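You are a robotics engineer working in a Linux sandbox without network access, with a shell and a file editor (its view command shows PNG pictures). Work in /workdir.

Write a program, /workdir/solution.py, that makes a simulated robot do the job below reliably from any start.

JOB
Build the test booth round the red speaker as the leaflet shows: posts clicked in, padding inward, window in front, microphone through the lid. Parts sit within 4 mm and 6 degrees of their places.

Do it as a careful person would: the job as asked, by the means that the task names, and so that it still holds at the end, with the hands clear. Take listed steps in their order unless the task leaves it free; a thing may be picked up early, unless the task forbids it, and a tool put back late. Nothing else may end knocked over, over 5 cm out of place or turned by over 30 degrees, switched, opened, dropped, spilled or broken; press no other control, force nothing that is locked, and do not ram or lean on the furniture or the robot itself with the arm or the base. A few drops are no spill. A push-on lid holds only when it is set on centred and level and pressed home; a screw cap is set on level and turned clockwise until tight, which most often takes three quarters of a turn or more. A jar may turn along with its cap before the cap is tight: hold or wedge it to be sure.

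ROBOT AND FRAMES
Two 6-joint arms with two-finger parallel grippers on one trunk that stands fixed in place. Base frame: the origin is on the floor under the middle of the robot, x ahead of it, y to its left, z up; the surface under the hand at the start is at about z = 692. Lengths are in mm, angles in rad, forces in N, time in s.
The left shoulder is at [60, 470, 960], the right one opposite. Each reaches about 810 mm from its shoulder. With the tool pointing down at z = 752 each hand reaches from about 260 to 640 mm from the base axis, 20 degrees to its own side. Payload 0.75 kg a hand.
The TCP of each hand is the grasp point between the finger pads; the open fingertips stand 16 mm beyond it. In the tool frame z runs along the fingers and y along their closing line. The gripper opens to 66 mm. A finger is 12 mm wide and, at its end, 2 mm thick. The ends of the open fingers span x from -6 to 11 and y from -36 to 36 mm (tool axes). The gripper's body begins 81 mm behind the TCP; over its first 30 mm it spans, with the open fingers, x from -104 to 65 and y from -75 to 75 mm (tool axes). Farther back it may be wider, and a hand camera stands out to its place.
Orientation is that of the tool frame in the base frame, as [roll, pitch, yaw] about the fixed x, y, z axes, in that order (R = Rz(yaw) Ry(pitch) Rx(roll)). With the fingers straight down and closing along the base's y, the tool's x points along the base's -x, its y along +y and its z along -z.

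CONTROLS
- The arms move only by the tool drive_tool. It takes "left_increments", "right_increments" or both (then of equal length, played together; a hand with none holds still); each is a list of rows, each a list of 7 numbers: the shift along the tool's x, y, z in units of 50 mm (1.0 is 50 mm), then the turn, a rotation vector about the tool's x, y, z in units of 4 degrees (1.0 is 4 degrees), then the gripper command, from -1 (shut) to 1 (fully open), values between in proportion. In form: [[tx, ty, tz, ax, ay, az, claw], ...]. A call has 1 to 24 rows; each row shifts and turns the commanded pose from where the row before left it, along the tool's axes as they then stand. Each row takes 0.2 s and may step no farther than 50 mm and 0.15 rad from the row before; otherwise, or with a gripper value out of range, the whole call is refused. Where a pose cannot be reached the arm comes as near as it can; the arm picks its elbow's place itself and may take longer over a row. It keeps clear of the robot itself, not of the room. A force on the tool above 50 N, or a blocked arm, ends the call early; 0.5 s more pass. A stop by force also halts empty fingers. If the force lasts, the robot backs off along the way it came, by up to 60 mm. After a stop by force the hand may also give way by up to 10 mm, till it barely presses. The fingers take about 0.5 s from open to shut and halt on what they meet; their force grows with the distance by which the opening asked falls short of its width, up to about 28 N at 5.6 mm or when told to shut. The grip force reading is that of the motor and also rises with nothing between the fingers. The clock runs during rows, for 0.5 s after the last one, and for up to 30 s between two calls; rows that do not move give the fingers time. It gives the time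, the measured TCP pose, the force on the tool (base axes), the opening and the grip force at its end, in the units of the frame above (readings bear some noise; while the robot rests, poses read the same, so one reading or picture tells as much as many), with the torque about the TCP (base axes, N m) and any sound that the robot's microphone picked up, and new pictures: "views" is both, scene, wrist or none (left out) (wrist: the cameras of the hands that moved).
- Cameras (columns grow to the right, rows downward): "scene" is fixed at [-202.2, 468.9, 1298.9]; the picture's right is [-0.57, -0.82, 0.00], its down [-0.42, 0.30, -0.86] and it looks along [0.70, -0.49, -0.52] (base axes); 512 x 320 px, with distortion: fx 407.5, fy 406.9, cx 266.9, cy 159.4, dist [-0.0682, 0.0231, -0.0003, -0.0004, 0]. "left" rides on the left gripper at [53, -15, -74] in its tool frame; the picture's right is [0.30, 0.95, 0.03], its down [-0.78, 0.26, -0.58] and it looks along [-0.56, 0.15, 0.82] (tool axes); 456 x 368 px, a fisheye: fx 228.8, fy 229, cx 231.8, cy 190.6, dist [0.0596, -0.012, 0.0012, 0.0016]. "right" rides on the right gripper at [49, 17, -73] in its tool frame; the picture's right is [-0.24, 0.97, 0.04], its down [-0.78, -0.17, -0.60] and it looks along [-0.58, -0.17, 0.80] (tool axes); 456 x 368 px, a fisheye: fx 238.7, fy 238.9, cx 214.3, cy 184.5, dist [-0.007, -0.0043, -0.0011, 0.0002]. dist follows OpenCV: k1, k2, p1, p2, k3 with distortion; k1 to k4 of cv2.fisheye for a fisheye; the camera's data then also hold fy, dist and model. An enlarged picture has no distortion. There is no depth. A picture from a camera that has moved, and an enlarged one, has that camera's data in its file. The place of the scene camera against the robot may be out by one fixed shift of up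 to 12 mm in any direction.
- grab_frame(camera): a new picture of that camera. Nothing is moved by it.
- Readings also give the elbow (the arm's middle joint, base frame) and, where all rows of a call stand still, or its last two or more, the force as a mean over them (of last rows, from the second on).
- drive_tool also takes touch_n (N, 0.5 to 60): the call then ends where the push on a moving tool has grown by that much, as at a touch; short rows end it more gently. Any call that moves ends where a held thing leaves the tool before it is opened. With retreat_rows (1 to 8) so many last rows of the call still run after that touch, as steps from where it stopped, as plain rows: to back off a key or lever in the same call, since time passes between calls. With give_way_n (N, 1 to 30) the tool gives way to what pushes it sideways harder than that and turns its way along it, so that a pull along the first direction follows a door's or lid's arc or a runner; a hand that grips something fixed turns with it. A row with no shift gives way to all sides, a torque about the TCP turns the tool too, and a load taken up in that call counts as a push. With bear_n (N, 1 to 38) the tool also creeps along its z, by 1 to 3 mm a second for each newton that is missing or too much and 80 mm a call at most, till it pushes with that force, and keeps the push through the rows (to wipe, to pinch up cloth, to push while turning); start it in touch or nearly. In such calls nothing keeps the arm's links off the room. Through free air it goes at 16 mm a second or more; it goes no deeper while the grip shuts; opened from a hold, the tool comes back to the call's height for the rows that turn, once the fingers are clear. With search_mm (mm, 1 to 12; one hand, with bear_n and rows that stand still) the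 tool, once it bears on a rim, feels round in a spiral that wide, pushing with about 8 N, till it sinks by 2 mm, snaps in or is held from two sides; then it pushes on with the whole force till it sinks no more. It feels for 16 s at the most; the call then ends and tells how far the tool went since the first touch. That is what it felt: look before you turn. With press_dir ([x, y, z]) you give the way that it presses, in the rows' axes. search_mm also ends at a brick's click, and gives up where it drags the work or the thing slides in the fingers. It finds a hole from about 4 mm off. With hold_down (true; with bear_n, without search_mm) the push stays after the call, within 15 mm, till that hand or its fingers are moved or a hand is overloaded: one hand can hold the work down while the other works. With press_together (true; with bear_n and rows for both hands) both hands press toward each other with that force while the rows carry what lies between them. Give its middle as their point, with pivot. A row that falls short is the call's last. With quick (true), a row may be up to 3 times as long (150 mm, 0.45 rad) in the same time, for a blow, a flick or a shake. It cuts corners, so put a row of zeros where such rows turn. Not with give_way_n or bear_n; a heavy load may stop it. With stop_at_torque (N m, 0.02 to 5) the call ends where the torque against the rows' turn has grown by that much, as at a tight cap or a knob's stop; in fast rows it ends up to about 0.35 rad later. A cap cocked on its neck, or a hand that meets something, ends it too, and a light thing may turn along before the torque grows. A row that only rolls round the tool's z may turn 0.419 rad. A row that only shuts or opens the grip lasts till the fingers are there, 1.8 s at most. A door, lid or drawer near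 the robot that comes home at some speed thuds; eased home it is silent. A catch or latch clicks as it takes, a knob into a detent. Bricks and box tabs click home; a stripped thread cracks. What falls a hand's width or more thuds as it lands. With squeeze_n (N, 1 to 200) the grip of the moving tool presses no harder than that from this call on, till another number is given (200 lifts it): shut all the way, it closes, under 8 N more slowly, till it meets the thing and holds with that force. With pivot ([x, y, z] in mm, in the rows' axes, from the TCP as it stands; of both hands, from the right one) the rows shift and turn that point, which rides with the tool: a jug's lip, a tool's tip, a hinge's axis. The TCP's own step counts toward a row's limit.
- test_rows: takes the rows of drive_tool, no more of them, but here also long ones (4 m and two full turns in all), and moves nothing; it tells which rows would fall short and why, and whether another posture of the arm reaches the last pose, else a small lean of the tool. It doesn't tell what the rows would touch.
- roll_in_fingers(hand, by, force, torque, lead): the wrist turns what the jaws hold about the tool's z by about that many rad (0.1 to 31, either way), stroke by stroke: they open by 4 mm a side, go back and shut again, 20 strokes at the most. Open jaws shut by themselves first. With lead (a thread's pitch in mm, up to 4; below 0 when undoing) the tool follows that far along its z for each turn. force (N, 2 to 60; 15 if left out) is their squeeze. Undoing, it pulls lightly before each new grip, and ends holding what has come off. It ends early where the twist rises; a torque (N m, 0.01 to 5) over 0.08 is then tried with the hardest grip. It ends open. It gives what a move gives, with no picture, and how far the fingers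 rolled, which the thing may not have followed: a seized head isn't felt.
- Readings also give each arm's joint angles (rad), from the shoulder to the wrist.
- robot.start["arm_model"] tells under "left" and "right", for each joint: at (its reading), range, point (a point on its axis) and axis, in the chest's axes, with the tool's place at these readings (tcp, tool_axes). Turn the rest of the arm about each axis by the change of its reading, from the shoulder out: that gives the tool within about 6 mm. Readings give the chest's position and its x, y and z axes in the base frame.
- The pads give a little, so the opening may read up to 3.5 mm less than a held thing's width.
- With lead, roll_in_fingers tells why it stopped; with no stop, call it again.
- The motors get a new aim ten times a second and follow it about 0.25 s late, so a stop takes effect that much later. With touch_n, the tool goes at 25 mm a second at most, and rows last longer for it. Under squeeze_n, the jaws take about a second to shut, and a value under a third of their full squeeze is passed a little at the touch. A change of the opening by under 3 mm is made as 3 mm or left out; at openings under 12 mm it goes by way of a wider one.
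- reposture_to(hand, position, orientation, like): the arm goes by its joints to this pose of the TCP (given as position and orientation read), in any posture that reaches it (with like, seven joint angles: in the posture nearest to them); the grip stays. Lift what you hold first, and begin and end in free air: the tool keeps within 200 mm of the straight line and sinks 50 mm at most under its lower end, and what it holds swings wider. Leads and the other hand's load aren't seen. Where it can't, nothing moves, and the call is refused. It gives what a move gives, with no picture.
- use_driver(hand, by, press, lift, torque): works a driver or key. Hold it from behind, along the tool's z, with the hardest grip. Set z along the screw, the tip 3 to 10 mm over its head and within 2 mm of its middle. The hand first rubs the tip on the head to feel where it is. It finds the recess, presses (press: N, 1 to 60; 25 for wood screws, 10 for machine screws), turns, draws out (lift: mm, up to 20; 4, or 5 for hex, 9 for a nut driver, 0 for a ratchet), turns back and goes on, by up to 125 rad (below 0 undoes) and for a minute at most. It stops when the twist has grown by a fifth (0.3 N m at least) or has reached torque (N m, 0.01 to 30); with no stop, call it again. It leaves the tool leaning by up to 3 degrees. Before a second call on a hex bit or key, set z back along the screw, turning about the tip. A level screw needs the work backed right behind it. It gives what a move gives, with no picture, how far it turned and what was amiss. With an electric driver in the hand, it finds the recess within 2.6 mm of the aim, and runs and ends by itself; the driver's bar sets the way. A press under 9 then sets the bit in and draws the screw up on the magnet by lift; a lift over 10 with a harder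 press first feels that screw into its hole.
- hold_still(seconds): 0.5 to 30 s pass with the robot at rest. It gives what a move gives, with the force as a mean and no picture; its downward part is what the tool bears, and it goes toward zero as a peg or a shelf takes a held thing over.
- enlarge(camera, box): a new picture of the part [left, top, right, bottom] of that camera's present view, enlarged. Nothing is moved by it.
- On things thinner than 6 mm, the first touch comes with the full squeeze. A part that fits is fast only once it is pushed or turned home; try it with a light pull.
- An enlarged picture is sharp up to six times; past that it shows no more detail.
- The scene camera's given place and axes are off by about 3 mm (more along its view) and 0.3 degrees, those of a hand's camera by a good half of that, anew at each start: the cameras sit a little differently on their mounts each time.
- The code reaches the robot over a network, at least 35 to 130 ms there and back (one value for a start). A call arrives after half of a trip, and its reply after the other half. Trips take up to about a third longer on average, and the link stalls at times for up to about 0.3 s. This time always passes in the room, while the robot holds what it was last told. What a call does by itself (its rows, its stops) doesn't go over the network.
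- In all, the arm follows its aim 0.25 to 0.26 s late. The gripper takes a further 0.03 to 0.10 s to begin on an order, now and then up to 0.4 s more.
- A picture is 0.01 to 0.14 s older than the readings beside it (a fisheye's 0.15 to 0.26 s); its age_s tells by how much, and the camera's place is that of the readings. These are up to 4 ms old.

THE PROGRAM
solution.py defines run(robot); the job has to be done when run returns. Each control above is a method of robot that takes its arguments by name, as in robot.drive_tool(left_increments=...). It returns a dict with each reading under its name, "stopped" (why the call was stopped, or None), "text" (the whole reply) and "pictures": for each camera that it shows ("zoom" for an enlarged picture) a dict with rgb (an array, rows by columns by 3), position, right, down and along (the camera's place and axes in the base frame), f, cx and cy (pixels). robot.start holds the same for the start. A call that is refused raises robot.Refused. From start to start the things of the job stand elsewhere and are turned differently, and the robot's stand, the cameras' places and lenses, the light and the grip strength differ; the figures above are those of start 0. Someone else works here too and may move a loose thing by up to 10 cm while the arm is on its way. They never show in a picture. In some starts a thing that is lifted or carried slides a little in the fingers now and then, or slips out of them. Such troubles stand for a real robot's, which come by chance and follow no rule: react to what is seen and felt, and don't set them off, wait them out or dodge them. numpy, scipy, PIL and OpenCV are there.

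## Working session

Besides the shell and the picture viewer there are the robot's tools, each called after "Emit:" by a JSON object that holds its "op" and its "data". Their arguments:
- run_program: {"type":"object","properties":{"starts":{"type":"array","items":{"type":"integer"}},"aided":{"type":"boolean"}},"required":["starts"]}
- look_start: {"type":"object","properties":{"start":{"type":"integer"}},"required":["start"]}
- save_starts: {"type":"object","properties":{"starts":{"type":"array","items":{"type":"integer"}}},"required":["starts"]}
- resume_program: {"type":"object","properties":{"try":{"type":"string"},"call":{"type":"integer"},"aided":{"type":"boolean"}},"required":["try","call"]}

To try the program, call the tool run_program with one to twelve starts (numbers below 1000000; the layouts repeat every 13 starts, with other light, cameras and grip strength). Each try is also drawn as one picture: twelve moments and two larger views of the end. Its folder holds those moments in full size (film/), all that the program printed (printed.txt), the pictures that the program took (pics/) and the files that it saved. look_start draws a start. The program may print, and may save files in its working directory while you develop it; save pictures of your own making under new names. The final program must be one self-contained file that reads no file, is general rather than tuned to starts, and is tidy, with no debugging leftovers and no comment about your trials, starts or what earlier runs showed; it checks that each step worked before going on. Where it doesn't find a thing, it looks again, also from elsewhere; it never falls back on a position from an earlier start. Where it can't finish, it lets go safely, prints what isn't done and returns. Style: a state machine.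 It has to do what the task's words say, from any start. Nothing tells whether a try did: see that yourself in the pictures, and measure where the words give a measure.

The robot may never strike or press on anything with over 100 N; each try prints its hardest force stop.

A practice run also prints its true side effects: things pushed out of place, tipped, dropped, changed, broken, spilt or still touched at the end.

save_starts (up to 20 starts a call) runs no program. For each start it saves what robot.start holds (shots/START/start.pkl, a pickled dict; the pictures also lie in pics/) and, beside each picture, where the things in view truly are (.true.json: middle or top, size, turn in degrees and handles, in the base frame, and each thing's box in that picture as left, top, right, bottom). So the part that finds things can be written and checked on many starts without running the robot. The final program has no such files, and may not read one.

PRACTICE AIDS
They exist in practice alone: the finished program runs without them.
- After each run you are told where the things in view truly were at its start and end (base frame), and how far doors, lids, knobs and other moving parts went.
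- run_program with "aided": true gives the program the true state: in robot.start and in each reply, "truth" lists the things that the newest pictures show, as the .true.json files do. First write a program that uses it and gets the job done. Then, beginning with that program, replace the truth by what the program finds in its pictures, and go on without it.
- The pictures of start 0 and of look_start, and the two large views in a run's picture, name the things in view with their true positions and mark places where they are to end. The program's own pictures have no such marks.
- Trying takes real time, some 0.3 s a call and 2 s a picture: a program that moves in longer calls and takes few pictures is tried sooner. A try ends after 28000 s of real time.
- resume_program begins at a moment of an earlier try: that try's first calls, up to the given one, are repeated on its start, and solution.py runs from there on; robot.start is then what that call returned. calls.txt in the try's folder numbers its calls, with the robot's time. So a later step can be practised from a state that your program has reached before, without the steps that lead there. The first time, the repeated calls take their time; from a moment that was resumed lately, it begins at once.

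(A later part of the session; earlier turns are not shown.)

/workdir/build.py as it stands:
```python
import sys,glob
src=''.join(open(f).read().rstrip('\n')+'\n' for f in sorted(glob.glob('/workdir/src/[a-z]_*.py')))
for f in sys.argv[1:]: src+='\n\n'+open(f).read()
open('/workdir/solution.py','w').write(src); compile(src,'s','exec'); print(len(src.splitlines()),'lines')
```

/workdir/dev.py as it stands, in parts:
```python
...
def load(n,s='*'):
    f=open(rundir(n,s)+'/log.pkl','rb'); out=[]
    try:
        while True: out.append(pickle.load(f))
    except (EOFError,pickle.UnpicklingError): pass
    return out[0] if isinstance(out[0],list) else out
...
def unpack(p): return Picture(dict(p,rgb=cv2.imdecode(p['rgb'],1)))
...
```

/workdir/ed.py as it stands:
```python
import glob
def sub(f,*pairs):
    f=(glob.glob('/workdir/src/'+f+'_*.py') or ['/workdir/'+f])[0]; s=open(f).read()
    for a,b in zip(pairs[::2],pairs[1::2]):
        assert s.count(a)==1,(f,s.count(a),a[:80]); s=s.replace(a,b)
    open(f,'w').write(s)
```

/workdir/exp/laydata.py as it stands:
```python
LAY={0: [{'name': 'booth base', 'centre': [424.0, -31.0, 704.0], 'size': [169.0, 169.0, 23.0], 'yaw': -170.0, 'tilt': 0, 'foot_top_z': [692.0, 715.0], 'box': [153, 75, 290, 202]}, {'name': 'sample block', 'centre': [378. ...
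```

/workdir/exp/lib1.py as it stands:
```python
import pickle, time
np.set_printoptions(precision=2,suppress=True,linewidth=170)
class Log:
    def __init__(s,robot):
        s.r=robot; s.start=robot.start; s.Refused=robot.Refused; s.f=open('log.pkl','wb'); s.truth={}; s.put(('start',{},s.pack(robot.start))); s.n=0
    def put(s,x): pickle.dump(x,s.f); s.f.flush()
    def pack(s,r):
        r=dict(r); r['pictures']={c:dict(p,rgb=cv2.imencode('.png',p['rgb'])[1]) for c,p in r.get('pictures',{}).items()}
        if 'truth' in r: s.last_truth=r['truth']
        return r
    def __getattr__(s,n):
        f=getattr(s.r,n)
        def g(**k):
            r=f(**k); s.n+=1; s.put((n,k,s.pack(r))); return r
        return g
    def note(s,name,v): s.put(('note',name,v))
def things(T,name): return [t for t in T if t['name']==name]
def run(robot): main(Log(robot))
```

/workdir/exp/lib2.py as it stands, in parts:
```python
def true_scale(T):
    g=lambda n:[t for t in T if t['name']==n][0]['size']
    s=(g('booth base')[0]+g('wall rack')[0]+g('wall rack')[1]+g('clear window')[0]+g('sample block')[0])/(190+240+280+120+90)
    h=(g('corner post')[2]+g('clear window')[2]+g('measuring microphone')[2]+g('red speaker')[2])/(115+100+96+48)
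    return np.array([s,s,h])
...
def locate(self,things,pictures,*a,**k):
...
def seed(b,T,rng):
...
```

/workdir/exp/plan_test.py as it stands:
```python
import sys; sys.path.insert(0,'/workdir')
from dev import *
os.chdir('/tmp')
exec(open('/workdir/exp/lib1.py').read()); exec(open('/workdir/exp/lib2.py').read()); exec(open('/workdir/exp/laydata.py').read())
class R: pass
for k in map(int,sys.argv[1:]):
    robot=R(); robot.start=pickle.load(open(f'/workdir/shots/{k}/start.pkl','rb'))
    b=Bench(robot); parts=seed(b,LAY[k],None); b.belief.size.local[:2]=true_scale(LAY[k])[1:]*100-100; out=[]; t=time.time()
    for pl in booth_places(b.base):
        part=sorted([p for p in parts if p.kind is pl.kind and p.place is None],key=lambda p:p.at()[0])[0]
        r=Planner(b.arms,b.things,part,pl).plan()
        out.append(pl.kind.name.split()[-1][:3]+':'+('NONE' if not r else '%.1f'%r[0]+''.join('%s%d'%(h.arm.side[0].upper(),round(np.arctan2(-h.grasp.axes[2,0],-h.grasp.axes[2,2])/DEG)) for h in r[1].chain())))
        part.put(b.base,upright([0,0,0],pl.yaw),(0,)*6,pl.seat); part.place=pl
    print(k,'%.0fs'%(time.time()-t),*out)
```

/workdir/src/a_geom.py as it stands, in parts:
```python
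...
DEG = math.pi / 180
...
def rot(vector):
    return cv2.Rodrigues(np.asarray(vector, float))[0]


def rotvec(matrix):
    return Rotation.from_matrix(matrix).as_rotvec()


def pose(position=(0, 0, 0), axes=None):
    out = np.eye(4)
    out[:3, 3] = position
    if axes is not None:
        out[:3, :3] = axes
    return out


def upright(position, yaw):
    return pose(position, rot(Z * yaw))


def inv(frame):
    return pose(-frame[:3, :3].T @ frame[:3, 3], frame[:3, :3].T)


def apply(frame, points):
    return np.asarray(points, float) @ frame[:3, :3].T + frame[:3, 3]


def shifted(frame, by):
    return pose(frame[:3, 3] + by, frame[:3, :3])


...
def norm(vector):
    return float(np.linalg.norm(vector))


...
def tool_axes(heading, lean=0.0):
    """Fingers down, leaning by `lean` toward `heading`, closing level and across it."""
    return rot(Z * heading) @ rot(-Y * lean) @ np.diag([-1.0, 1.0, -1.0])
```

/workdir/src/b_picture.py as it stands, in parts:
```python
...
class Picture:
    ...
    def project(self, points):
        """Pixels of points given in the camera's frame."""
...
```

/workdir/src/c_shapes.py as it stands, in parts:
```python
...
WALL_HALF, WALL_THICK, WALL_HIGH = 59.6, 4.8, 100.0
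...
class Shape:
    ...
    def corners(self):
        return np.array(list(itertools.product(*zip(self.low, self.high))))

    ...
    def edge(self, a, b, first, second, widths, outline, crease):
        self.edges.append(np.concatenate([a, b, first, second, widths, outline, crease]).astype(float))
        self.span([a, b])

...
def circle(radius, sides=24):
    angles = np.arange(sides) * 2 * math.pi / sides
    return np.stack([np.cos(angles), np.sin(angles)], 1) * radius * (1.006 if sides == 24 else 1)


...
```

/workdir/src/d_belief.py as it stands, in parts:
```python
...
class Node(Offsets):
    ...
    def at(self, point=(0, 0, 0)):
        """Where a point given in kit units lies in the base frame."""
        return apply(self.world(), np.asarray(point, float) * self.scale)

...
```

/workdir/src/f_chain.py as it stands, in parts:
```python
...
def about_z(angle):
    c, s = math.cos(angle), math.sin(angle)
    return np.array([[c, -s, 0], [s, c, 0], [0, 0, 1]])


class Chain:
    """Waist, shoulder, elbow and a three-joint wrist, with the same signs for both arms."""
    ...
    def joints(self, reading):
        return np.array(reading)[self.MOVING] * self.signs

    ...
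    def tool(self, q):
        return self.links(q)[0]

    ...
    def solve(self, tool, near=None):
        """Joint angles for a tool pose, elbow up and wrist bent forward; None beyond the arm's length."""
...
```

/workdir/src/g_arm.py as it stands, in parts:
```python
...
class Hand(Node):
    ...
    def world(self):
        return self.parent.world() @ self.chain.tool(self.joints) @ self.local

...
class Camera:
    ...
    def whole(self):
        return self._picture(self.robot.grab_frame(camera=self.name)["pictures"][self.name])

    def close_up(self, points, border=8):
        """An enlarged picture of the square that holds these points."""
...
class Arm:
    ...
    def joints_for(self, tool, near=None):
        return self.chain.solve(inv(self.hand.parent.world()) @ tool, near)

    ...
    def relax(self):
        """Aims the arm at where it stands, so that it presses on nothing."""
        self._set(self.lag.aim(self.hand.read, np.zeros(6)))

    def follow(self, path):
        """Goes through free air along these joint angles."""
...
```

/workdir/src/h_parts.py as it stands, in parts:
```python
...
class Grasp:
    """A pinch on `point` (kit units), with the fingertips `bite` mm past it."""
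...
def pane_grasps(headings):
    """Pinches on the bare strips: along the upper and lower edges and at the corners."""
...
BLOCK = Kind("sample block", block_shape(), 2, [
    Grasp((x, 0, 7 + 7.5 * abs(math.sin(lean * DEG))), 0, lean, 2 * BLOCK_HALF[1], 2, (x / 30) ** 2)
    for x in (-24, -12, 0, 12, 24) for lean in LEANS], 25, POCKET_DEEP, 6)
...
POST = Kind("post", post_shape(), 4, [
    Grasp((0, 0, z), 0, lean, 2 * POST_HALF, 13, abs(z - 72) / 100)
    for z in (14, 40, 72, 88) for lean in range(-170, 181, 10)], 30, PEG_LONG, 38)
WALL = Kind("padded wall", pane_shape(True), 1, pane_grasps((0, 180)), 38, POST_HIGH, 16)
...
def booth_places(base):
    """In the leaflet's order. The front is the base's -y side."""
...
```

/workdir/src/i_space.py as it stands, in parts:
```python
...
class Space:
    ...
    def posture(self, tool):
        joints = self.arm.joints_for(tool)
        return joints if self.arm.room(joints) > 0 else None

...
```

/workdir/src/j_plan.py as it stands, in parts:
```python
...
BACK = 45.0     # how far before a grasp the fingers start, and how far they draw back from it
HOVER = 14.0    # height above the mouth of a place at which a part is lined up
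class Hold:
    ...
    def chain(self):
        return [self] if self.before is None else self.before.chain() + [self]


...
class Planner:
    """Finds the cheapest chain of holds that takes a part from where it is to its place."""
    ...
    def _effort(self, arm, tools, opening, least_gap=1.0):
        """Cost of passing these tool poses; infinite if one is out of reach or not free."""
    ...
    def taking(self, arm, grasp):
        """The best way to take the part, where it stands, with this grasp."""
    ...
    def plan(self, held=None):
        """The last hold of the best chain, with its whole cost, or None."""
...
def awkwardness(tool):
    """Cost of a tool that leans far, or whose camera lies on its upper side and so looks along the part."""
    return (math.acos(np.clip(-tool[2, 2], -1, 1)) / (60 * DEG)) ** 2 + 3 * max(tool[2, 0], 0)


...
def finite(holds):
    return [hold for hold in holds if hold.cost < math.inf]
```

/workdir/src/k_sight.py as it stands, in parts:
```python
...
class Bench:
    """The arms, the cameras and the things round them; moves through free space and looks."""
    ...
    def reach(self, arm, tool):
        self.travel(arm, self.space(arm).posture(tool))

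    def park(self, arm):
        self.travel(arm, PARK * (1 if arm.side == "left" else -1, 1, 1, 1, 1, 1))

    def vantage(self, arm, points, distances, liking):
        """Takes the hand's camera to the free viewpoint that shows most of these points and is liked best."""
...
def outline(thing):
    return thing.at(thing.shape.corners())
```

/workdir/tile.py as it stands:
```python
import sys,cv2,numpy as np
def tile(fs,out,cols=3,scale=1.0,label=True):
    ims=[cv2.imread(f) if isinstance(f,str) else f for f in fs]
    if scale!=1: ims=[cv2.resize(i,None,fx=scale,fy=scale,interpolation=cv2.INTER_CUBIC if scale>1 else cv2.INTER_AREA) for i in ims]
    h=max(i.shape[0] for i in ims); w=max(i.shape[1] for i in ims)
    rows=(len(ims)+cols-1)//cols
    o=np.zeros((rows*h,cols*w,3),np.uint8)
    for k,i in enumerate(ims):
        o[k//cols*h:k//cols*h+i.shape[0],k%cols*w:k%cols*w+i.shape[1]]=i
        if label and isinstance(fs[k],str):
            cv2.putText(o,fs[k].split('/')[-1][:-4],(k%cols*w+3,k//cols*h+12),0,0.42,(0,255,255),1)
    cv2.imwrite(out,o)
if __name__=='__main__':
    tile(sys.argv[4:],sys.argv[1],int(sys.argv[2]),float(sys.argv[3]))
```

```bash
cd /workdir && python3 - <<'E'
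import sys; sys.path.insert(0,'/workdir')
from dev import *
for st in(9,0):
    log=load(14,st); E=[v for n,k,v in log if n=='note'][0]
    print(E.mean(0).T[2]); bad=np.argsort(-np.abs(E[:,2:,:3]).max((1,2)))[:2]
    S=log[0][2]; ch=Chain(S['arm_model']['right'],pose(S['chest position'],np.array(S['chest axes']).T))
    R=[(k,r) for n,k,r in log if n=='reposture_to'][2:]
    for b in bad:
        print('case',b); prev=None
        for i in range(10):
            k,r=R[b*10+i]; c=ch.solve(pose(k['position'],Rotation.from_euler('xyz',k['orientation']).as_matrix())); q=ch.joints(r['right_joint angles'])
            if i==0: print(q)
            print(E[b,i+1,:3],'dq',(q-(prev if prev is not None else q))/DEG,'c-q',(c-q)/DEG); prev=q
E
```

```text
[ 0.57 -0.25 -0.03  0.02 -0.08  0.05  0.21 -0.22 -0.18 -0.62 -0.  ]
case 13
[ 0.65  0.73  0.63 -0.29  1.68  1.17]
[ 0.24 -0.02 -4.95] dq [0. 0. 0. 0. 0. 0.] c-q [-0.12 -2.33  0.09 -0.25 -0.32  0.34]
[ 0.82 -0.42  0.55] dq [ 0.   -0.92  1.83  0.   -1.32  0.4 ] c-q [ 0.39 -2.37  0.33 -0.38 -0.43  0.36]
[ 0.3  -0.3  -0.35] dq [ 0.17 -0.29  1.49 -0.23 -1.09  0.4 ] c-q [ 0.25 -2.38  0.22 -0.1  -0.3   0.25]
[ 0.21 -0.39  0.65] dq [ 0.   -0.8   2.52  0.   -1.78  0.17] c-q [-0.22 -2.04 -0.17  0.1  -0.16  0.51]
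[-0.03  0.75  2.25] dq [ 0.    0.29 -3.32  0.23  2.46 -0.57] c-q [-0.15  0.14 -2.29 -0.19  0.85 -0.44]
[ 0.36  0.06 -1.95] dq [ 0.    0.63  0.8  -0.11 -0.69  0.17] c-q [-0.22 -0.72  0.17 -0.08 -0.23  0.42]
[ 0.05  0.   -0.15] dq [ 0.   -0.63  2.18  0.   -1.6   0.74] c-q [-0.16 -2.29  0.08 -0.01 -0.19  0.18]
[-0.32  0.42  0.35] dq [ 0.    0.29 -3.09  0.11  2.41 -0.63] c-q [-0.16 -0.04 -2.13 -0.2   0.8  -0.72]
[-0.87 -0.24 -7.64] dq [ 0.    0.63  1.49  0.   -1.09 -0.11] c-q [-0.14 -1.17 -0.54 -0.19  0.18  0.31]
[-0.45  0.73  3.85] dq [ 0.   -0.92  0.92  0.11 -0.69  0.34] c-q [-0.2  -2.47  0.35 -0.24 -0.63  0.48]
case 7
[ 0.81  0.36  1.22 -0.03  1.56  1.23]
[-0.79  0.58  0.41] dq [0. 0. 0. 0. 0. 0.] c-q [ 0.32 -1.91  0.22 -0.29 -0.4   0.17]
[ 0.39 -0.24  0.11] dq [ 0.   -0.17  1.6  -0.11 -1.6   0.  ] c-q [-0.24 -1.79 -0.09 -0.26 -0.12 -0.37]
[ 0.53 -0.76  0.01] dq [ 0.    0.    0.74 -0.11 -0.69 -0.11] c-q [ 0.02 -0.46 -0.12 -0.04 -0.16 -0.33]
[ 0.25 -0.03  0.51] dq [ 0.    0.29  0.86  0.11 -1.09  0.  ] c-q [ 0.06 -0.62  0.22 -0.03 -0.37  0.24]
[ 0.35 -0.33 -1.09] dq [-0.06 -0.11 -2.01  0.    2.06  0.  ] c-q [ 0.12 -1.95 -1.01 -0.1   0.06  0.03]
[0.96 0.16 2.22] dq [ 0.06 -0.4   1.15 -0.11 -1.2   0.  ] c-q [ 0.18 -1.58 -0.15  0.01  0.08  0.12]
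[-0.63 -0.07 -0.59] dq [ 0.    0.23  1.49  0.23 -1.38  0.  ] c-q [-0.01 -0.27 -0.34 -0.14  0.2   0.2 ]
[-0.09  0.07 -2.49] dq [ 0.    0.29 -2.64  0.    2.58 -0.17] c-q [-0.07 -0.67 -1.13 -0.29  0.19 -0.18]
[ 0.71 -1.55 -0.68] dq [ 0.    0.    0.8  -0.4  -0.69  0.29] c-q [ 0.08 -1.97  0.25  0.08 -0.37  0.2 ]
[-0.58  0.02 -0.39] dq [ 0.   -0.23  1.6   0.4  -1.6   0.  ] c-q [ 0.09 -1.78 -0.14  0.   -0.13 -0.22]
[-0.08 -0.14 -0.13  0.05 -0.03  0.16 -0.08  0.36 -0.31  0.49 -0.3 ]
case 13
[ 0.65  0.72  0.62 -0.29  1.68  1.17]
[ 1.15  0.14 -0.15] dq [0. 0. 0. 0. 0. 0.] c-q [-0.44 -2.44  0.08  0.05 -0.26  0.1 ]
[-0.14  0.12  0.15] dq [-0.11 -1.15  2.86  0.4  -1.89  0.29] c-q [-0.01 -1.9  -0.57 -0.15  0.21  0.21]
[ 0.6  -0.99 -0.95] dq [ 0.11 -0.06  1.32 -0.29 -0.92  0.4 ] c-q [ 0.31 -1.16 -0.63 -0.18  0.2   0.13]
[-0.53  0.3  -0.45] dq [ 0.   -0.34  1.83  0.29 -1.32  0.29] c-q [ 0.13 -2.15 -0.38 -0.15 -0.09  0.32]
[0.56 0.89 3.15] dq [ 0.    0.34 -3.72 -0.06  2.64 -0.57] c-q [ 0.35 -0.14 -1.76 -0.3   0.58 -0.4 ]
[-0.74 -0.52 -4.55] dq [ 0.    0.46  1.49 -0.11 -1.03  0.  ] c-q [-0.08 -0.8  -0.28 -0.12  0.01  0.4 ]
[0.3  0.66 0.65] dq [ 0.   -0.57  1.49  0.   -1.26  0.8 ] c-q [ 0.06 -2.37  0.19 -0.06 -0.34  0.18]
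[-0.66  0.17  1.35] dq [ 0.    0.29 -2.98  0.11  2.46 -0.92] c-q [-0.05 -0.32 -1.55 -0.3   0.4  -0.24]
[0.54 0.48 3.35] dq [ 0.   -0.11  0.8  -0.11 -0.86  0.  ] c-q [ 0.05 -2.01  0.19 -0.27 -0.32  0.6 ]
[-0.51 -0.17 -2.45] dq [ 0.   -0.06  2.58  0.   -1.6   1.09] c-q [-0.2  -2.19 -0.14 -0.03 -0.34  0.16]
case 7
[ 0.81  0.35  1.23 -0.03  1.55  1.23]
[1.29 1.13 0.32] dq [0. 0. 0. 0. 0. 0.] c-q [ 0.3  -0.29 -0.21  0.08  0.02  0.12]
[ 0.69  0.08 -0.79] dq [ 0.    0.    1.43  0.   -1.2   0.  ] c-q [-0.01 -0.2  -0.48  0.1   0.33  0.3 ]
[ 0.03 -0.67 -1.59] dq [ 0.    0.17  0.57  0.   -0.4   0.17] c-q [-0.02 -0.28 -0.43  0.11  0.15  0.18]
[-0.2  -0.76 -1.49] dq [ 0.    0.23  1.03  0.11 -1.09 -0.11] c-q [ 0.02 -0.48 -0.35  0.08 -0.   -0.12]
[ 0.24  0.99 -0.29] dq [ 0.   -0.29 -2.35  0.11  2.12  0.  ] c-q [-0.12 -1.79 -1.11 -0.03  0.24 -0.24]
[-0.44  0.03  2.41] dq [ 0.   -0.11  0.8   0.   -0.63 -0.29] c-q [-0.13 -0.39 -0.04 -0.14 -0.14 -0.03]
[-0.41  0.14  0.71] dq [ 0.    0.29  1.2   0.   -1.32  0.11] c-q [-0.12 -0.38  0.02 -0.18 -0.21  0.49]
[ 0.05 -0.23  0.01] dq [ 0.   -0.11 -2.06 -0.11  2.23  0.17] c-q [-0.01 -1.9  -1.   -0.07  0.02  0.25]
[0.04 0.39 1.21] dq [ 0.   -0.06  1.09  0.11 -1.2  -0.17] c-q [ 0.01 -1.46 -0.22 -0.15  0.03  0.03]
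[-0.44  0.4   0.31] dq [ 0.    0.17  1.09  0.   -1.09  0.17] c-q [ 0.06 -0.39 -0.08 -0.2  -0.16  0.35]
```

```bash
cd /workdir && python3 - <<'E'
from ed import sub
sub('h','''def pane_grasps(headings):
    """Pinches on the bare strips: along the upper and lower edges and at the corners."""
    grasps = []
    for heading, x, (z, facing), lean in itertools.product(headings, (-50, -36, -18, 0, 18, 36, 50),
                                                           ((WALL_HIGH - 8, 0), (10, 180)), range(-90, 91, 10)):
        outward = x * (1 if heading == facing else -1)
        if abs(lean) <= 50 or (outward * lean < 0 and abs(x) > 30):
            grasps.append(Grasp((x, 0, z), heading, facing + lean, WALL_THICK, 7 + abs(lean) / 15, (x / 60) ** 2))
    return grasps
''','''def pane_grasps(headings, strip):
    """Pinches on the strips along the upper and lower edges; the fingertips keep within `strip` of the edge."""
    grasps = []
    for heading, x, facing, lean in itertools.product(headings, (-42, -28, -14, 0, 14, 28, 42), (0, 180),
                                                      range(-80, 81, 10)):
        deep = strip - 6 * abs(math.sin(lean * DEG))
        if abs(lean) <= 50 or x * np.sign(lean) * (1 if heading == facing else -1) < -20:
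            grasps.append(Grasp((x, 0, deep if facing else WALL_HIGH - deep), heading, facing + lean, WALL_THICK, 0,
                                (x / 60) ** 2))
    return grasps
''','pane_grasps((0, 180))','pane_grasps((0, 180), 15.5)','pane_grasps((0,))','pane_grasps((0,), 27)')
sub('j','''            for short in ((0, 12, 24, 36) if travel > 80 else (0,)) if tool[2, 2] < 0.05 else ():
                low = shifted(tool, Z * short)
                tools = shifted(tool, Z * (travel + HOVER)), shifted(low, Z * travel / 3), low, low @ pose(-Z * BACK)
                cost = self._effort(arm, tools, opening, -1.0) + grasp.cost + awkwardness(tool) + math.sqrt(short) / 3
                best = min(best, (cost, turn), key=lambda option: option[0])
                if self.spaces[arm].posture(tools[0]) is None:
                    break
''','''            if tool[2, 2] < 0.05:
                tools = shifted(tool, Z * (travel + HOVER)), shifted(tool, Z * travel / 3), tool, tool @ pose(-Z * BACK)
                cost = self._effort(arm, tools, opening, -1.0) + grasp.cost + awkwardness(tool)
                best = min(best, (cost, turn), key=lambda option: option[0])
''')
E
(python3 exp/plan_test.py 0 1 2 3 4 5 6 > /tmp/a.txt & python3 exp/plan_test.py 7 8 9 10 11 12 > /tmp/b.txt; wait); cat /tmp/a.txt /tmp/b.txt; python3 - <<'E'
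exec(open('/workdir/exp/laydata.py').read())
for k,T in LAY.items():
    g=lambda n:[(*map(int,t['centre'][:2]),) for t in T if t['name']==n]
    b=[t for t in T if t['name']=='booth base'][0]
    print(k,'z',b['foot_top_z'][0],'base',g('booth base')[0],b['yaw'],'posts',sorted(g('corner post'))[::3],'win',g('clear window')[0],'wall',max(g('padded wall')),'blk',g('sample block')[0],'spk',g('red speaker')[0],'lid',g('booth lid')[0],'mic',g('measuring microphone')[0])
E
```

```text
0 3s blo:2.3R20 spe:0.1R10 pos:0.1L10 pos:0.0L0 pos:0.4L20 pos:3.7L40 wal:0.1L10 wal:4.8L60R0 wal:0.4L30 win:0.1L10 lid:0.1R10 mic:0.2R10
1 3s blo:NONE spe:1.3R-10 pos:0.0R0 pos:0.0R0 pos:0.0R0 pos:0.1R10 wal:0.2R20 wal:0.4R20 wal:2.0R40 win:0.1R10 lid:0.1R0 mic:1.8R-10
2 4s blo:2.2R20 spe:0.1R10 pos:1.5L50 pos:NONE pos:0.6L30 pos:0.1L10 wal:2.6L50 wal:1.0L40 wal:1.1L30 win:4.7L60R0 lid:0.1R10 mic:0.3R10
3 3s blo:3.1R30 spe:0.5R30 pos:9.1L30R60 pos:0.6L30 pos:0.0L0 pos:0.5L30 wal:0.2L20 wal:0.2L20 wal:3.9L40 win:8.0L50R40 lid:0.4R30 mic:0.5R30
4 3s blo:1.8R30 spe:0.0R0 pos:0.0R0 pos:0.1R10 pos:0.4R30 pos:1.2R50 wal:0.8R40 wal:5.6L60R0 wal:4.4L60R0 win:0.7R30 lid:0.0R0 mic:0.1R0
5 3s blo:2.5R20 spe:0.1R10 pos:1.1R50 pos:0.4L30 pos:7.0L30R60 pos:7.2L40R60 wal:5.6L-20R40 wal:4.7L70R20 wal:NONE win:6.0L50R40 lid:0.2R20 mic:0.4R30
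6 3s blo:1.7R20 spe:0.0R0 pos:0.2R20 pos:0.4R30 pos:1.1R50 pos:0.9L40 wal:6.8L50R40 wal:5.5L80R10 wal:4.7L60R0 win:2.8R40 lid:0.0R0 mic:0.1R10
7 3s blo:1.4R20 spe:0.2R10 pos:0.8R40 pos:0.7L40 pos:1.6R60 pos:NONE wal:5.4L-10R40 wal:4.6L60R30 wal:NONE win:4.8L60R30 lid:0.2R20 mic:0.4R30
8 4s blo:2.2R20 spe:0.1R0 pos:0.1L10 pos:0.0L0 pos:0.0L0 pos:0.0L0 wal:0.0L0 wal:0.0L0 wal:0.2L10 win:0.0L0 lid:0.1R0 mic:0.2R10
9 3s blo:2.1R30 spe:0.0R0 pos:0.0R0 pos:0.0R0 pos:0.0R0 pos:0.1R10 wal:0.1R10 wal:0.2R20 wal:1.2R40 win:0.0R0 lid:0.0R0 mic:0.1R0
10 3s blo:1.6R20 spe:0.0R10 pos:1.1L50 pos:0.1L10 pos:1.1L50 pos:7.1L40R60 wal:3.8L50 wal:4.6L60R0 wal:4.8L60R30 win:1.9L40 lid:0.1R10 mic:0.2R20
11 3s blo:1.7R20 spe:0.0R0 pos:0.1R10 pos:0.2R20 pos:0.7R40 pos:8.0R60L150R10 wal:2.1R50 wal:4.8L70R20 wal:4.8L60R0 win:1.0R30 lid:0.0R0 mic:0.1R0
12 3s blo:2.0R20 spe:0.0R0 pos:0.1R10 pos:0.4R30 pos:0.9R40 pos:7.6L60R60 wal:5.5L80R20 wal:4.5L60R0 wal:4.5L60R0 win:1.6R40 lid:0.1R0 mic:0.1R10
0 z 692.0 base (424, -31) -170.0 posts [(327, 121), (500, 158)] win (304, 230) wall (470, 266) blk (378, -322) spk (362, -248) lid (495, -302) mic (383, -389)
1 z 710.0 base (413, -289) -42.0 posts [(357, -74), (536, -105)] win (376, 39) wall (549, 9) blk (222, -485) spk (245, -400) lid (341, -538) mic (221, -559)
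2 z 705.0 base (494, -63) 12.0 posts [(390, 145), (572, 168)] win (376, 260) wall (550, 282) blk (438, -337) spk (428, -237) lid (585, -298) mic (442, -414)
3 z 696.0 base (515, 8) 81.0 posts [(394, 160), (563, 210)] win (363, 267) wall (526, 315) blk (380, -240) spk (389, -154) lid (500, -266) mic (350, -341)
4 z 743.0 base (421, -214) -7.0 posts [(355, -12), (556, 13)] win (339, 115) wall (532, 139) blk (393, -476) spk (405, -379) lid (561, -496) mic (409, -559)
5 z 777.0 base (523, -84) -177.0 posts [(438, 121), (618, 91)] win (457, 235) wall (630, 206) blk (393, -340) spk (404, -264) lid (509, -366) mic (346, -428)
6 z 807.0 base (467, -157) 18.0 posts [(403, 8), (570, 68)] win (365, 113) wall (526, 171) blk (431, -391) spk (437, -310) lid (565, -381) mic (430, -458)
7 z 788.0 base (561, -121) -162.0 posts [(403, 28), (596, 76)] win (373, 150) wall (559, 196) blk (448, -473) spk (473, -394) lid (597, -509) mic (441, -545)
8 z 690.0 base (323, 27) 106.0 posts [(271, 181), (445, 208)] win (254, 291) wall (421, 317) blk (297, -234) spk (287, -159) lid (426, -200) mic (330, -313)
9 z 719.0 base (428, -227) 170.0 posts [(302, -78), (480, -30)] win (272, 34) wall (443, 80) blk (385, -501) spk (392, -418) lid (510, -537) mic (345, -594)
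10 z 783.0 base (473, -73) 162.0 posts [(438, 124), (639, 143)] win (426, 252) wall (620, 269) blk (332, -332) spk (384, -230) lid (501, -351) mic (337, -414)
11 z 771.0 base (482, -227) -84.0 posts [(423, -23), (603, -23)] win (424, 91) wall (597, 90) blk (393, -487) spk (389, -402) lid (514, -480) mic (365, -594)
12 z 773.0 base (523, -202) 88.0 posts [(395, 15), (593, 9)] win (399, 140) wall (589, 135) blk (373, -534) spk (348, -442) lid (516, -529) mic (358, -624)
```

```bash
cd /workdir && rm -f v/a.png; ls shots/1 shots/1/pics; python3 tile.py v/a.png 3 1.1 shots/1/pics/*_scene.png shots/1/pics/*_right.png shots/1/pics/*_left.png; python3 - <<'E'
exec(open('/workdir/exp/laydata.py').read())
for t in LAY[1]:
    if t['name'] in('sample block','lid board','red speaker','measuring microphone','booth lid'): print({k:t[k] for k in t if k in('name','centre','size','yaw')})
E
```

```text
shots/1:
pics
start.pkl

shots/1/pics:
000_left.json
000_left.png
000_left.true.json
000_right.json
000_right.png
000_right.true.json
000_scene.json
000_scene.png
000_scene.true.json
{'name': 'sample block', 'centre': [222.0, -485.0, 724.0], 'size': [83.0, 51.0, 14.0], 'yaw': 82.0}
{'name': 'red speaker', 'centre': [245.0, -400.0, 740.0], 'size': [46.0, 46.0, 45.0], 'yaw': -152.0}
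{'name': 'booth lid', 'centre': [341.0, -538.0, 734.0], 'size': [147.0, 147.0, 33.0], 'yaw': 88.0}
{'name': 'measuring microphone', 'centre': [221.0, -559.0, 762.0], 'size': [20.0, 20.0, 89.0], 'yaw': 124.0}
{'name': 'lid board', 'centre': [304.0, -513.0, 727.0], 'size': [221.0, 257.0, 33.0], 'yaw': -106.0}
```

View /workdir/v/a.png

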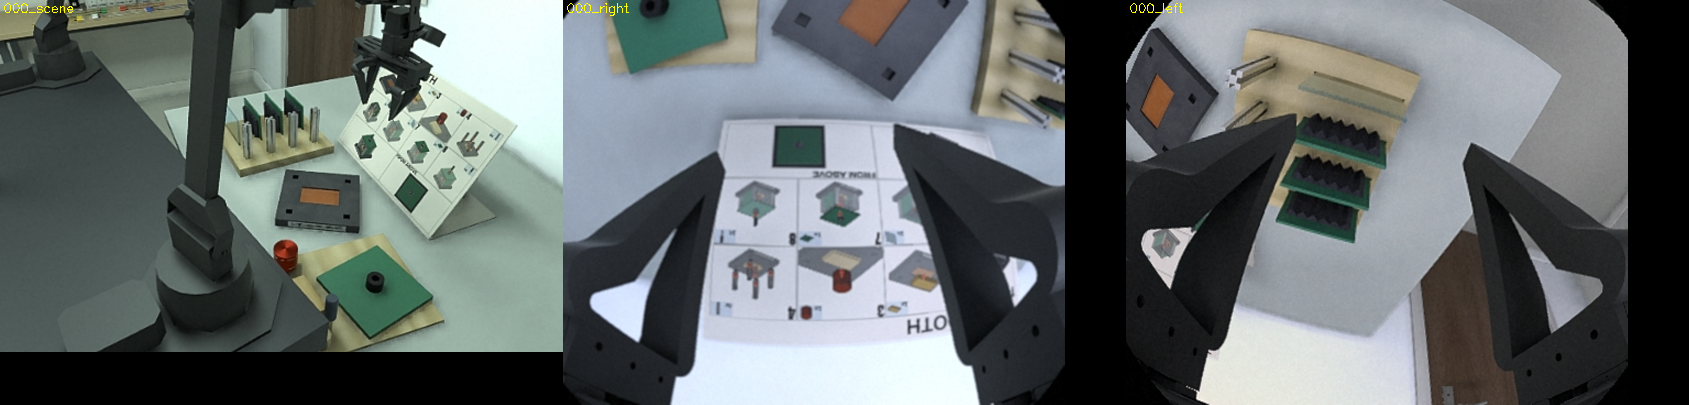

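```bash
cd /workdir && python3 - <<'E'
from ed import sub
sub('k','arm.follow(path, learn=0.3)','arm.follow(path)')
E
cat > exp/e9.py <<'E'
def main(robot):
    b=Bench(robot); parts=seed(b,LAY[1],None); L,R=b.arms
    for a in b.arms: a.relax()
    for a in b.arms: b.park(a)
    seen=[]
    for k in range(6):
        b.vantage(R,outline(b.base)[1::2],(230,420),lambda q,e:min([norm((q-s)*(2,1.5,1.5,1,1,.7)) for s in seen],default=-abs(q[5])))
        seen.append(R.hand.joints); b.locate([b.base],[R.camera.close_up(outline(b.base),40 if k<2 else 12)])
    for i,(p,hd,ln,sp) in enumerate((([400,-450,880],0,-20,165),([330,-250,880],60,-25,165),([300,-680,880],-50,-25,165))):
        b.reach(R,pose(p,tool_axes(hd*DEG,ln*DEG)@about_z(sp*DEG))); pic=R.camera.whole(); robot.note('view',(pic.rgb.astype(np.uint8),R.camera.node.world()))
    blk=[p for p in parts if p.kind is BLOCK][0]
    b.reach(R,pose([290,-485,900],tool_axes(80*DEG,0)))
    for tilt in (0,10,20):
      for dx in (0,20,40):
        T=blk.world()@pose([0,0,5],rot(X*tilt*DEG)@tool_axes(0,0))@pose(-16*Z); T=shifted(T,[dx,0,0]); D=inv(R.aim)@T
        r=robot.test_rows(right_increments=[[*D[:3,3]/50,*rotvec(D[:3,:3])/(4*DEG),1.]]); print(tilt,dx,T[:3,2],R.joints_for(T),r['text'][:330])
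E
python3 build.py exp/lib1.py exp/lib2.py exp/laydata.py exp/e9.py
```

```text
1530 lines
```

Emit:
{"op": "run_program", "data": {"starts": [1]}}

```text
start 1: the program ran to its end; ended at 86 s after 40 calls; force stops 0; side effects: none; picture: runs/015_start1/film.png
truly, at the start (base frame, mm): booth base middle [413.0, -289.0, 722.0], turned -42.0 degrees; sample block middle [222.0, -485.0, 724.0], turned 82.0 degrees; red speaker middle [245.0, -400.0, 740.0], turned -152.0 degrees; clear window middle [376.0, 39.0, 760.0], turned 80.0 degrees; padded wall middle [429.0, 30.0, 760.0], turned -100.0 degrees; padded wall middle [489.0, 19.0, 760.0], turned -100.0 degrees; padded wall middle [549.0, 9.0, 760.0], turned -100.0 degrees; booth lid middle [341.0, -538.0, 734.0], turned 88.0 degrees; measuring microphone middle [221.0, -559.0, 762.0], turned 124.0 degrees; corner post middle [357.0, -74.0, 776.0], turned 80.0 degrees; corner post middle [417.0, -85.0, 776.0], turned 80.0 degrees; corner post middle [476.0, -95.0, 776.0], turned 80.0 degrees; corner post middle [536.0, -105.0, 776.0], turned 80.0 degrees; test booth leaflet middle [657.0, -331.0, 832.0], turned -102.0 degrees; wall rack middle [459.0, -22.0, 722.0], turned -100.0 degrees; lid board middle [304.0, -513.0, 727.0], turned -106.0 degrees
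truly, at the end (base frame, mm): booth base middle [413.0, -289.0, 722.0], turned -42.0 degrees; sample block middle [222.0, -485.0, 724.0], turned 82.0 degrees; red speaker middle [245.0, -400.0, 740.0], turned -152.0 degrees; clear window middle [376.0, 39.0, 760.0], turned 80.0 degrees; padded wall middle [429.0, 30.0, 760.0], turned -100.0 degrees; padded wall middle [489.0, 19.0, 760.0], turned -100.0 degrees; padded wall middle [549.0, 9.0, 760.0], turned -100.0 degrees; booth lid middle [341.0, -538.0, 734.0], turned 88.0 degrees; measuring microphone middle [221.0, -559.0, 762.0], turned 124.0 degrees; corner post middle [357.0, -74.0, 776.0], turned 80.0 degrees; corner post middle [417.0, -85.0, 776.0], turned 80.0 degrees; corner post middle [476.0, -95.0, 776.0], turned 80.0 degrees; corner post middle [536.0, -105.0, 776.0], turned 80.0 degrees; lid board middle [304.0, -513.0, 727.0], turned -106.0 degrees; test booth leaflet middle [657.0, -331.0, 832.0], turned -102.0 degrees
0 0 [ 0.  0. -1.] [-0.09  0.25  2.79 -0.01  0.1  -1.51] right hand would fall short: row 1 (row 1: the arm would meet the robot's body; short by 66.0 mm and 0.017 rad; no clear posture reaches the last pose from here; it does with the tool turned by [-0.314, 0.419, 0.0] rad about the base axes)
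0 20 [ 0.  0. -1.] [-0.08  0.26  2.72 -0.01  0.15 -1.5 ] right hand would fall short: row 1 (row 1: the arm would meet the robot's body; short by 28.0 mm and 0.0 rad; no clear posture reaches the last pose from here; it does with the tool turned by [-0.157, 0.209, 0.0] rad about the base axes)
0 40 [ 0.  0. -1.] [-0.07  0.28  2.65 -0.    0.2  -1.5 ] every row is in reach
10 0 [-0.17  0.02 -0.98] [-0.1   0.3   2.66  0.02  0.36 -1.55] right hand would fall short: row 1 (row 1: the arm would meet the robot's body; short by 29.0 mm and 0.035 rad; no clear posture reaches the last pose from here; it does with the tool turned by [-0.157, 0.209, 0.035] rad about the base axes)
10 20 [-0.17  0.02 -0.98] [-0.09  0.32  2.59  0.02  0.4  -1.54] every row is in reach
10 40 [-0.17  0.02 -0.98] [-0.08  0.34  2.52  0.02  0.45 -1.53] every row is in reach
20 0 [-0.34  0.05 -0.94] [-0.1   0.38  2.53  0.02  0.58 -1.55] every row is in reach
20 20 [-0.34  0.05 -0.94] [-0.1   0.4   2.46  0.02  0.63 -1.55] every row is in reach
20 40 [-0.34  0.05 -0.94] [-0.09  0.43  2.38  0.03  0.68 -1.54] every row is in reach
```

```bash
cd /workdir && rm -f v/a.png; cat > exp/p4.py <<'E'
import sys; sys.path.insert(0,'/workdir')
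from dev import *
log=load(15,1); lens=unpack(log[0][2]['pictures']['right']); ims=[]
for n,k,v in log:
    if n=='note':
        im=np.ascontiguousarray(np.clip((v[0][:,:,::-1]/255.)**.6*255,0,255).astype(np.uint8)); im=cv2.resize(im,None,fx=1.3,fy=1.3)
        for a,b,c in (((180,-630,833),(180,0,833),(0,0,255)),((180,-630,710),(180,0,710),(255,0,0)),((180,-630,833),(0,-630,833),(0,0,255))):
            Q=apply(inv(v[1]),np.linspace(a,b,22))
            for p in lens.project(Q[Q[:,2]>10]): cv2.circle(im,tuple(int(x*1.3) for x in p),2,c,-1)
        ims.append(im)
tile(ims,'/workdir/v/a.png',3)
E
python3 exp/p4.py
```

```text
(no output)
```

View /workdir/v/a.png

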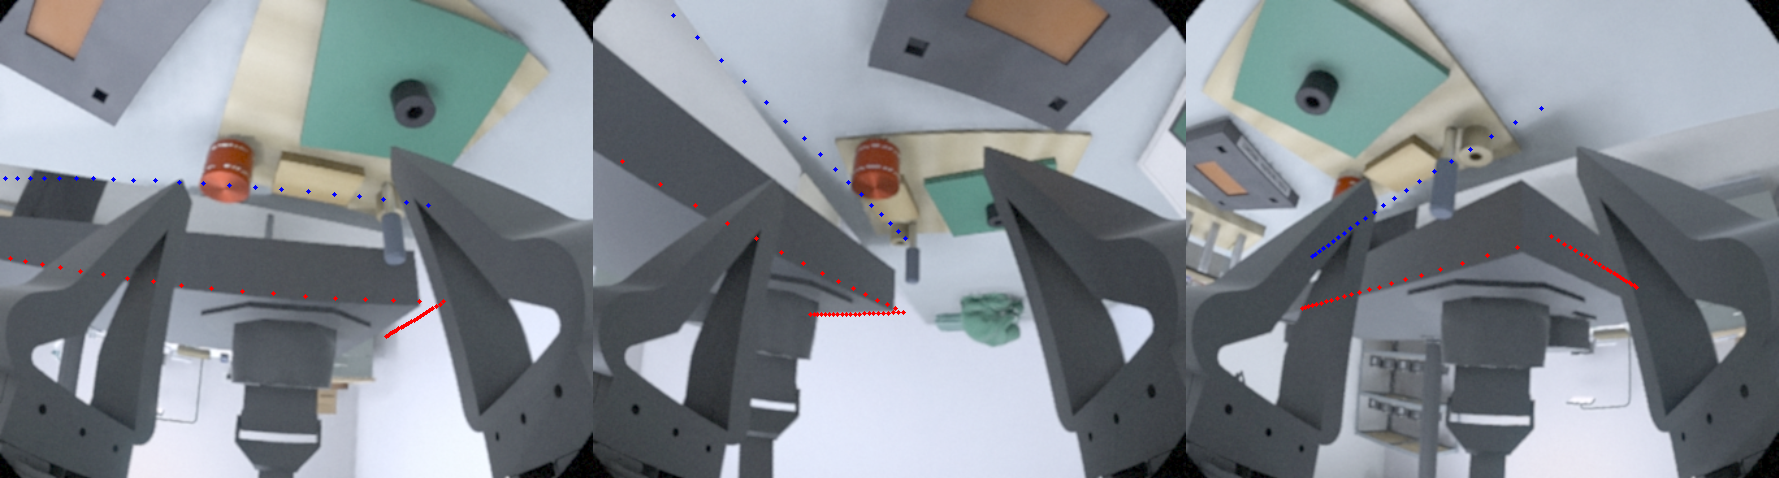

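```bash
cd /workdir
cat > exp/plan2.py <<'E'
import sys; sys.path.insert(0,'/workdir')
from dev import *
os.chdir('/tmp')
exec(open('/workdir/exp/lib1.py').read()); exec(open('/workdir/exp/lib2.py').read()); exec(open('/workdir/exp/laydata.py').read())
class R: pass
ln=lambda g:round(np.arctan2(-g.axes[2,0],-g.axes[2,2])/DEG)
for k in map(int,sys.argv[1:]):
    robot=R(); robot.start=pickle.load(open(f'/workdir/shots/{k}/start.pkl','rb'))
    b=Bench(robot); parts=seed(b,LAY[k],None); b.belief.size.local[:2]=true_scale(LAY[k])[1:]*100-100; t=time.time(); PL=booth_places(b.base)
    for K in (POST,WALL):
        ps=sorted([p for p in parts if p.kind is K],key=lambda p:p.at()[0]); pls=[p for p in PL if p.kind is K]
        for p in ps:
            row=[]
            for pl in pls:
                P_=Planner(b.arms,b.things,p,pl); r=P_.plan()
                row.append('%-22s'%('NONE' if not r else '%.1f'%r[0]+''.join('%s%d'%(h.arm.side[0].upper(),ln(h.grasp)) for h in r[1].chain())))
            print(k,K.name[-4:],[len(finite(P_.taking(a,g) for g in P_.grasps)) for a in b.arms],*row)
        for p,pl in zip(ps,pls): p.put(b.base,upright([0,0,0],pl.yaw),(0,)*6,pl.seat)
    print('%.0fs'%(time.time()-t))
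E
(python3 exp/plan2.py 2 5 3 > /tmp/a.txt & python3 exp/plan2.py 7 10 12 > /tmp/b.txt; wait); cat /tmp/a.txt /tmp/b.txt
```

```text
2 post [35, 19] 1.5L50                 1.6R50                 0.6L30                 0.1L10                
2 post [27, 0] 2.3L50                 NONE                   0.6L30                 0.1L10                
2 post [23, 0] 2.0L50                 NONE                   0.7L30                 0.1L10                
2 post [22, 0] 2.1L50                 NONE                   0.6L30                 0.1L10                
2 wall [162, 0] 2.6L50                 1.0L40                 0.5L30                
2 wall [152, 0] 2.6L50                 1.0L40                 0.5L30                
2 wall [131, 0] 2.6L50                 1.0L40                 1.1L30                
7s
5 post [52, 27] 1.1R50                 0.4L30                 1.1R50                 1.1R50                
5 post [36, 16] 1.6R60                 0.4L30                 1.6R60                 1.6R60                
5 post [15, 0] 9.8L30R70              0.6L30                 7.0L30R60              7.1L30R60             
5 post [4, 0] 10.4L40R70             1.4L40                 7.6L40R60              7.7L40R60             
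5 wall [146, 0] 5.6L-20R40             4.7L70R20              NONE                  
5 wall [97, 0] 5.8L80R20              4.7L70R20              NONE                  
5 wall [0, 0] NONE                   NONE                   NONE                  
6s
3 post [32, 0] 9.1L30R60              0.6L30                 0.0L0                  0.5L30                
3 post [27, 0] 9.1L30R60              0.6L30                 0.0L0                  0.5L30                
3 post [26, 0] 9.1L30R60              0.6L30                 0.0L0                  0.5L30                
3 post [25, 0] 9.1L30R60              0.6L30                 0.0L0                  0.5L30                
3 wall [152, 0] 0.2L20                 0.2L20                 1.4L40                
3 wall [158, 0] 0.2L20                 0.2L20                 1.4L40                
3 wall [144, 0] 0.2L20                 0.2L20                 3.9L40                
7s
7 post [50, 42] 0.8R40                 0.2R20                 0.2R20                 0.4R30                
7 post [26, 27] 1.1R40                 1.0R40                 1.0R40                 1.0R40                
7 post [14, 0] 11.1L30R-170L60        1.0L40                 6.9L30R60              18.1L30R-170L100R50   
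7 post [4, 0] 11.1L40R150L60         1.2L40                 7.1L40R60              18.4L40R150L100R50    
7 wall [126, 1] 5.4L-10R40             4.6L60R30              NONE                  
7 wall [108, 0] 6.3L80R20              4.6L60R30              NONE                  
7 wall [88, 0] 6.3L80R20              4.6L60R30              NONE                  
7s
10 post [54, 19] 1.1L50                 0.1L10                 1.1L50                 1.6R60                
10 post [29, 0] 1.7L50                 0.1L10                 1.4L40                 6.8L30R60             
10 post [17, 0] 1.4L50                 0.3L20                 1.2L40                 6.9L40R60             
10 post [3, 0] 1.9L50                 1.2L40                 1.7L40                 7.2L40R60             
10 wall [148, 0] 3.8L50                 4.6L60R0               4.8L60R30             
10 wall [115, 0] 5.3L80R10              4.6L60R0               4.8L60R30             
10 wall [69, 0] 5.3L80R10              4.6L60R0               4.8L60R30             
6s
12 post [47, 50] 0.1R10                 0.3R20                 0.1R10                 0.1R10                
12 post [28, 39] 0.4R30                 0.4R30                 0.4R30                 0.4R30                
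12 post [9, 26] 1.1R50                 1.1R50                 1.1R50                 1.1R50                
12 post [0, 9] 3.0R70                 3.0R70                 3.0R70                 3.0R70                
12 wall [121, 14] 5.5L80R20              4.5L60R0               2.5R50                
12 wall [93, 6] 5.5L80R20              4.5L60R0               4.5L60R0              
12 wall [51, 0] 5.6L80R20              4.5L60R0               4.5L60R0              
7s
```

Emit:
{"op": "save_starts", "data": {"starts": [27,40,53,66,31,44,57,70,20,33,46,23,36,49,21,22,24,25,37,38]}}

```text
shots/27: start.pkl, pics/000_scene.true.json, pics/000_right.true.json, pics/000_left.true.json
shots/40: start.pkl, pics/000_scene.true.json, pics/000_right.true.json, pics/000_left.true.json
shots/53: start.pkl, pics/000_scene.true.json, pics/000_right.true.json, pics/000_left.true.json
shots/66: start.pkl, pics/000_scene.true.json, pics/000_right.true.json, pics/000_left.true.json
shots/31: start.pkl, pics/000_scene.true.json, pics/000_right.true.json, pics/000_left.true.json
shots/44: start.pkl, pics/000_scene.true.json, pics/000_right.true.json, pics/000_left.true.json
shots/57: start.pkl, pics/000_scene.true.json, pics/000_right.true.json, pics/000_left.true.json
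shots/70: start.pkl, pics/000_scene.true.json, pics/000_right.true.json, pics/000_left.true.json
shots/20: start.pkl, pics/000_scene.true.json, pics/000_right.true.json, pics/000_left.true.json
shots/33: start.pkl, pics/000_scene.true.json, pics/000_right.true.json, pics/000_left.true.json
shots/46: start.pkl, pics/000_scene.true.json, pics/000_right.true.json, pics/000_left.true.json
shots/23: start.pkl, pics/000_scene.true.json, pics/000_right.true.json, pics/000_left.true.json
shots/36: start.pkl, pics/000_scene.true.json, pics/000_right.true.json, pics/000_left.true.json
shots/49: start.pkl, pics/000_scene.true.json, pics/000_right.true.json, pics/000_left.true.json
shots/21: start.pkl, pics/000_scene.true.json, pics/000_right.true.json, pics/000_left.true.json
shots/22: start.pkl, pics/000_scene.true.json, pics/000_right.true.json, pics/000_left.true.json
shots/24: start.pkl, pics/000_scene.true.json, pics/000_right.true.json, pics/000_left.true.json
shots/25: start.pkl, pics/000_scene.true.json, pics/000_right.true.json, pics/000_left.true.json
shots/37: start.pkl, pics/000_scene.true.json, pics/000_right.true.json, pics/000_left.true.json
shots/38: start.pkl, pics/000_scene.true.json, pics/000_right.true.json, pics/000_left.true.json
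```

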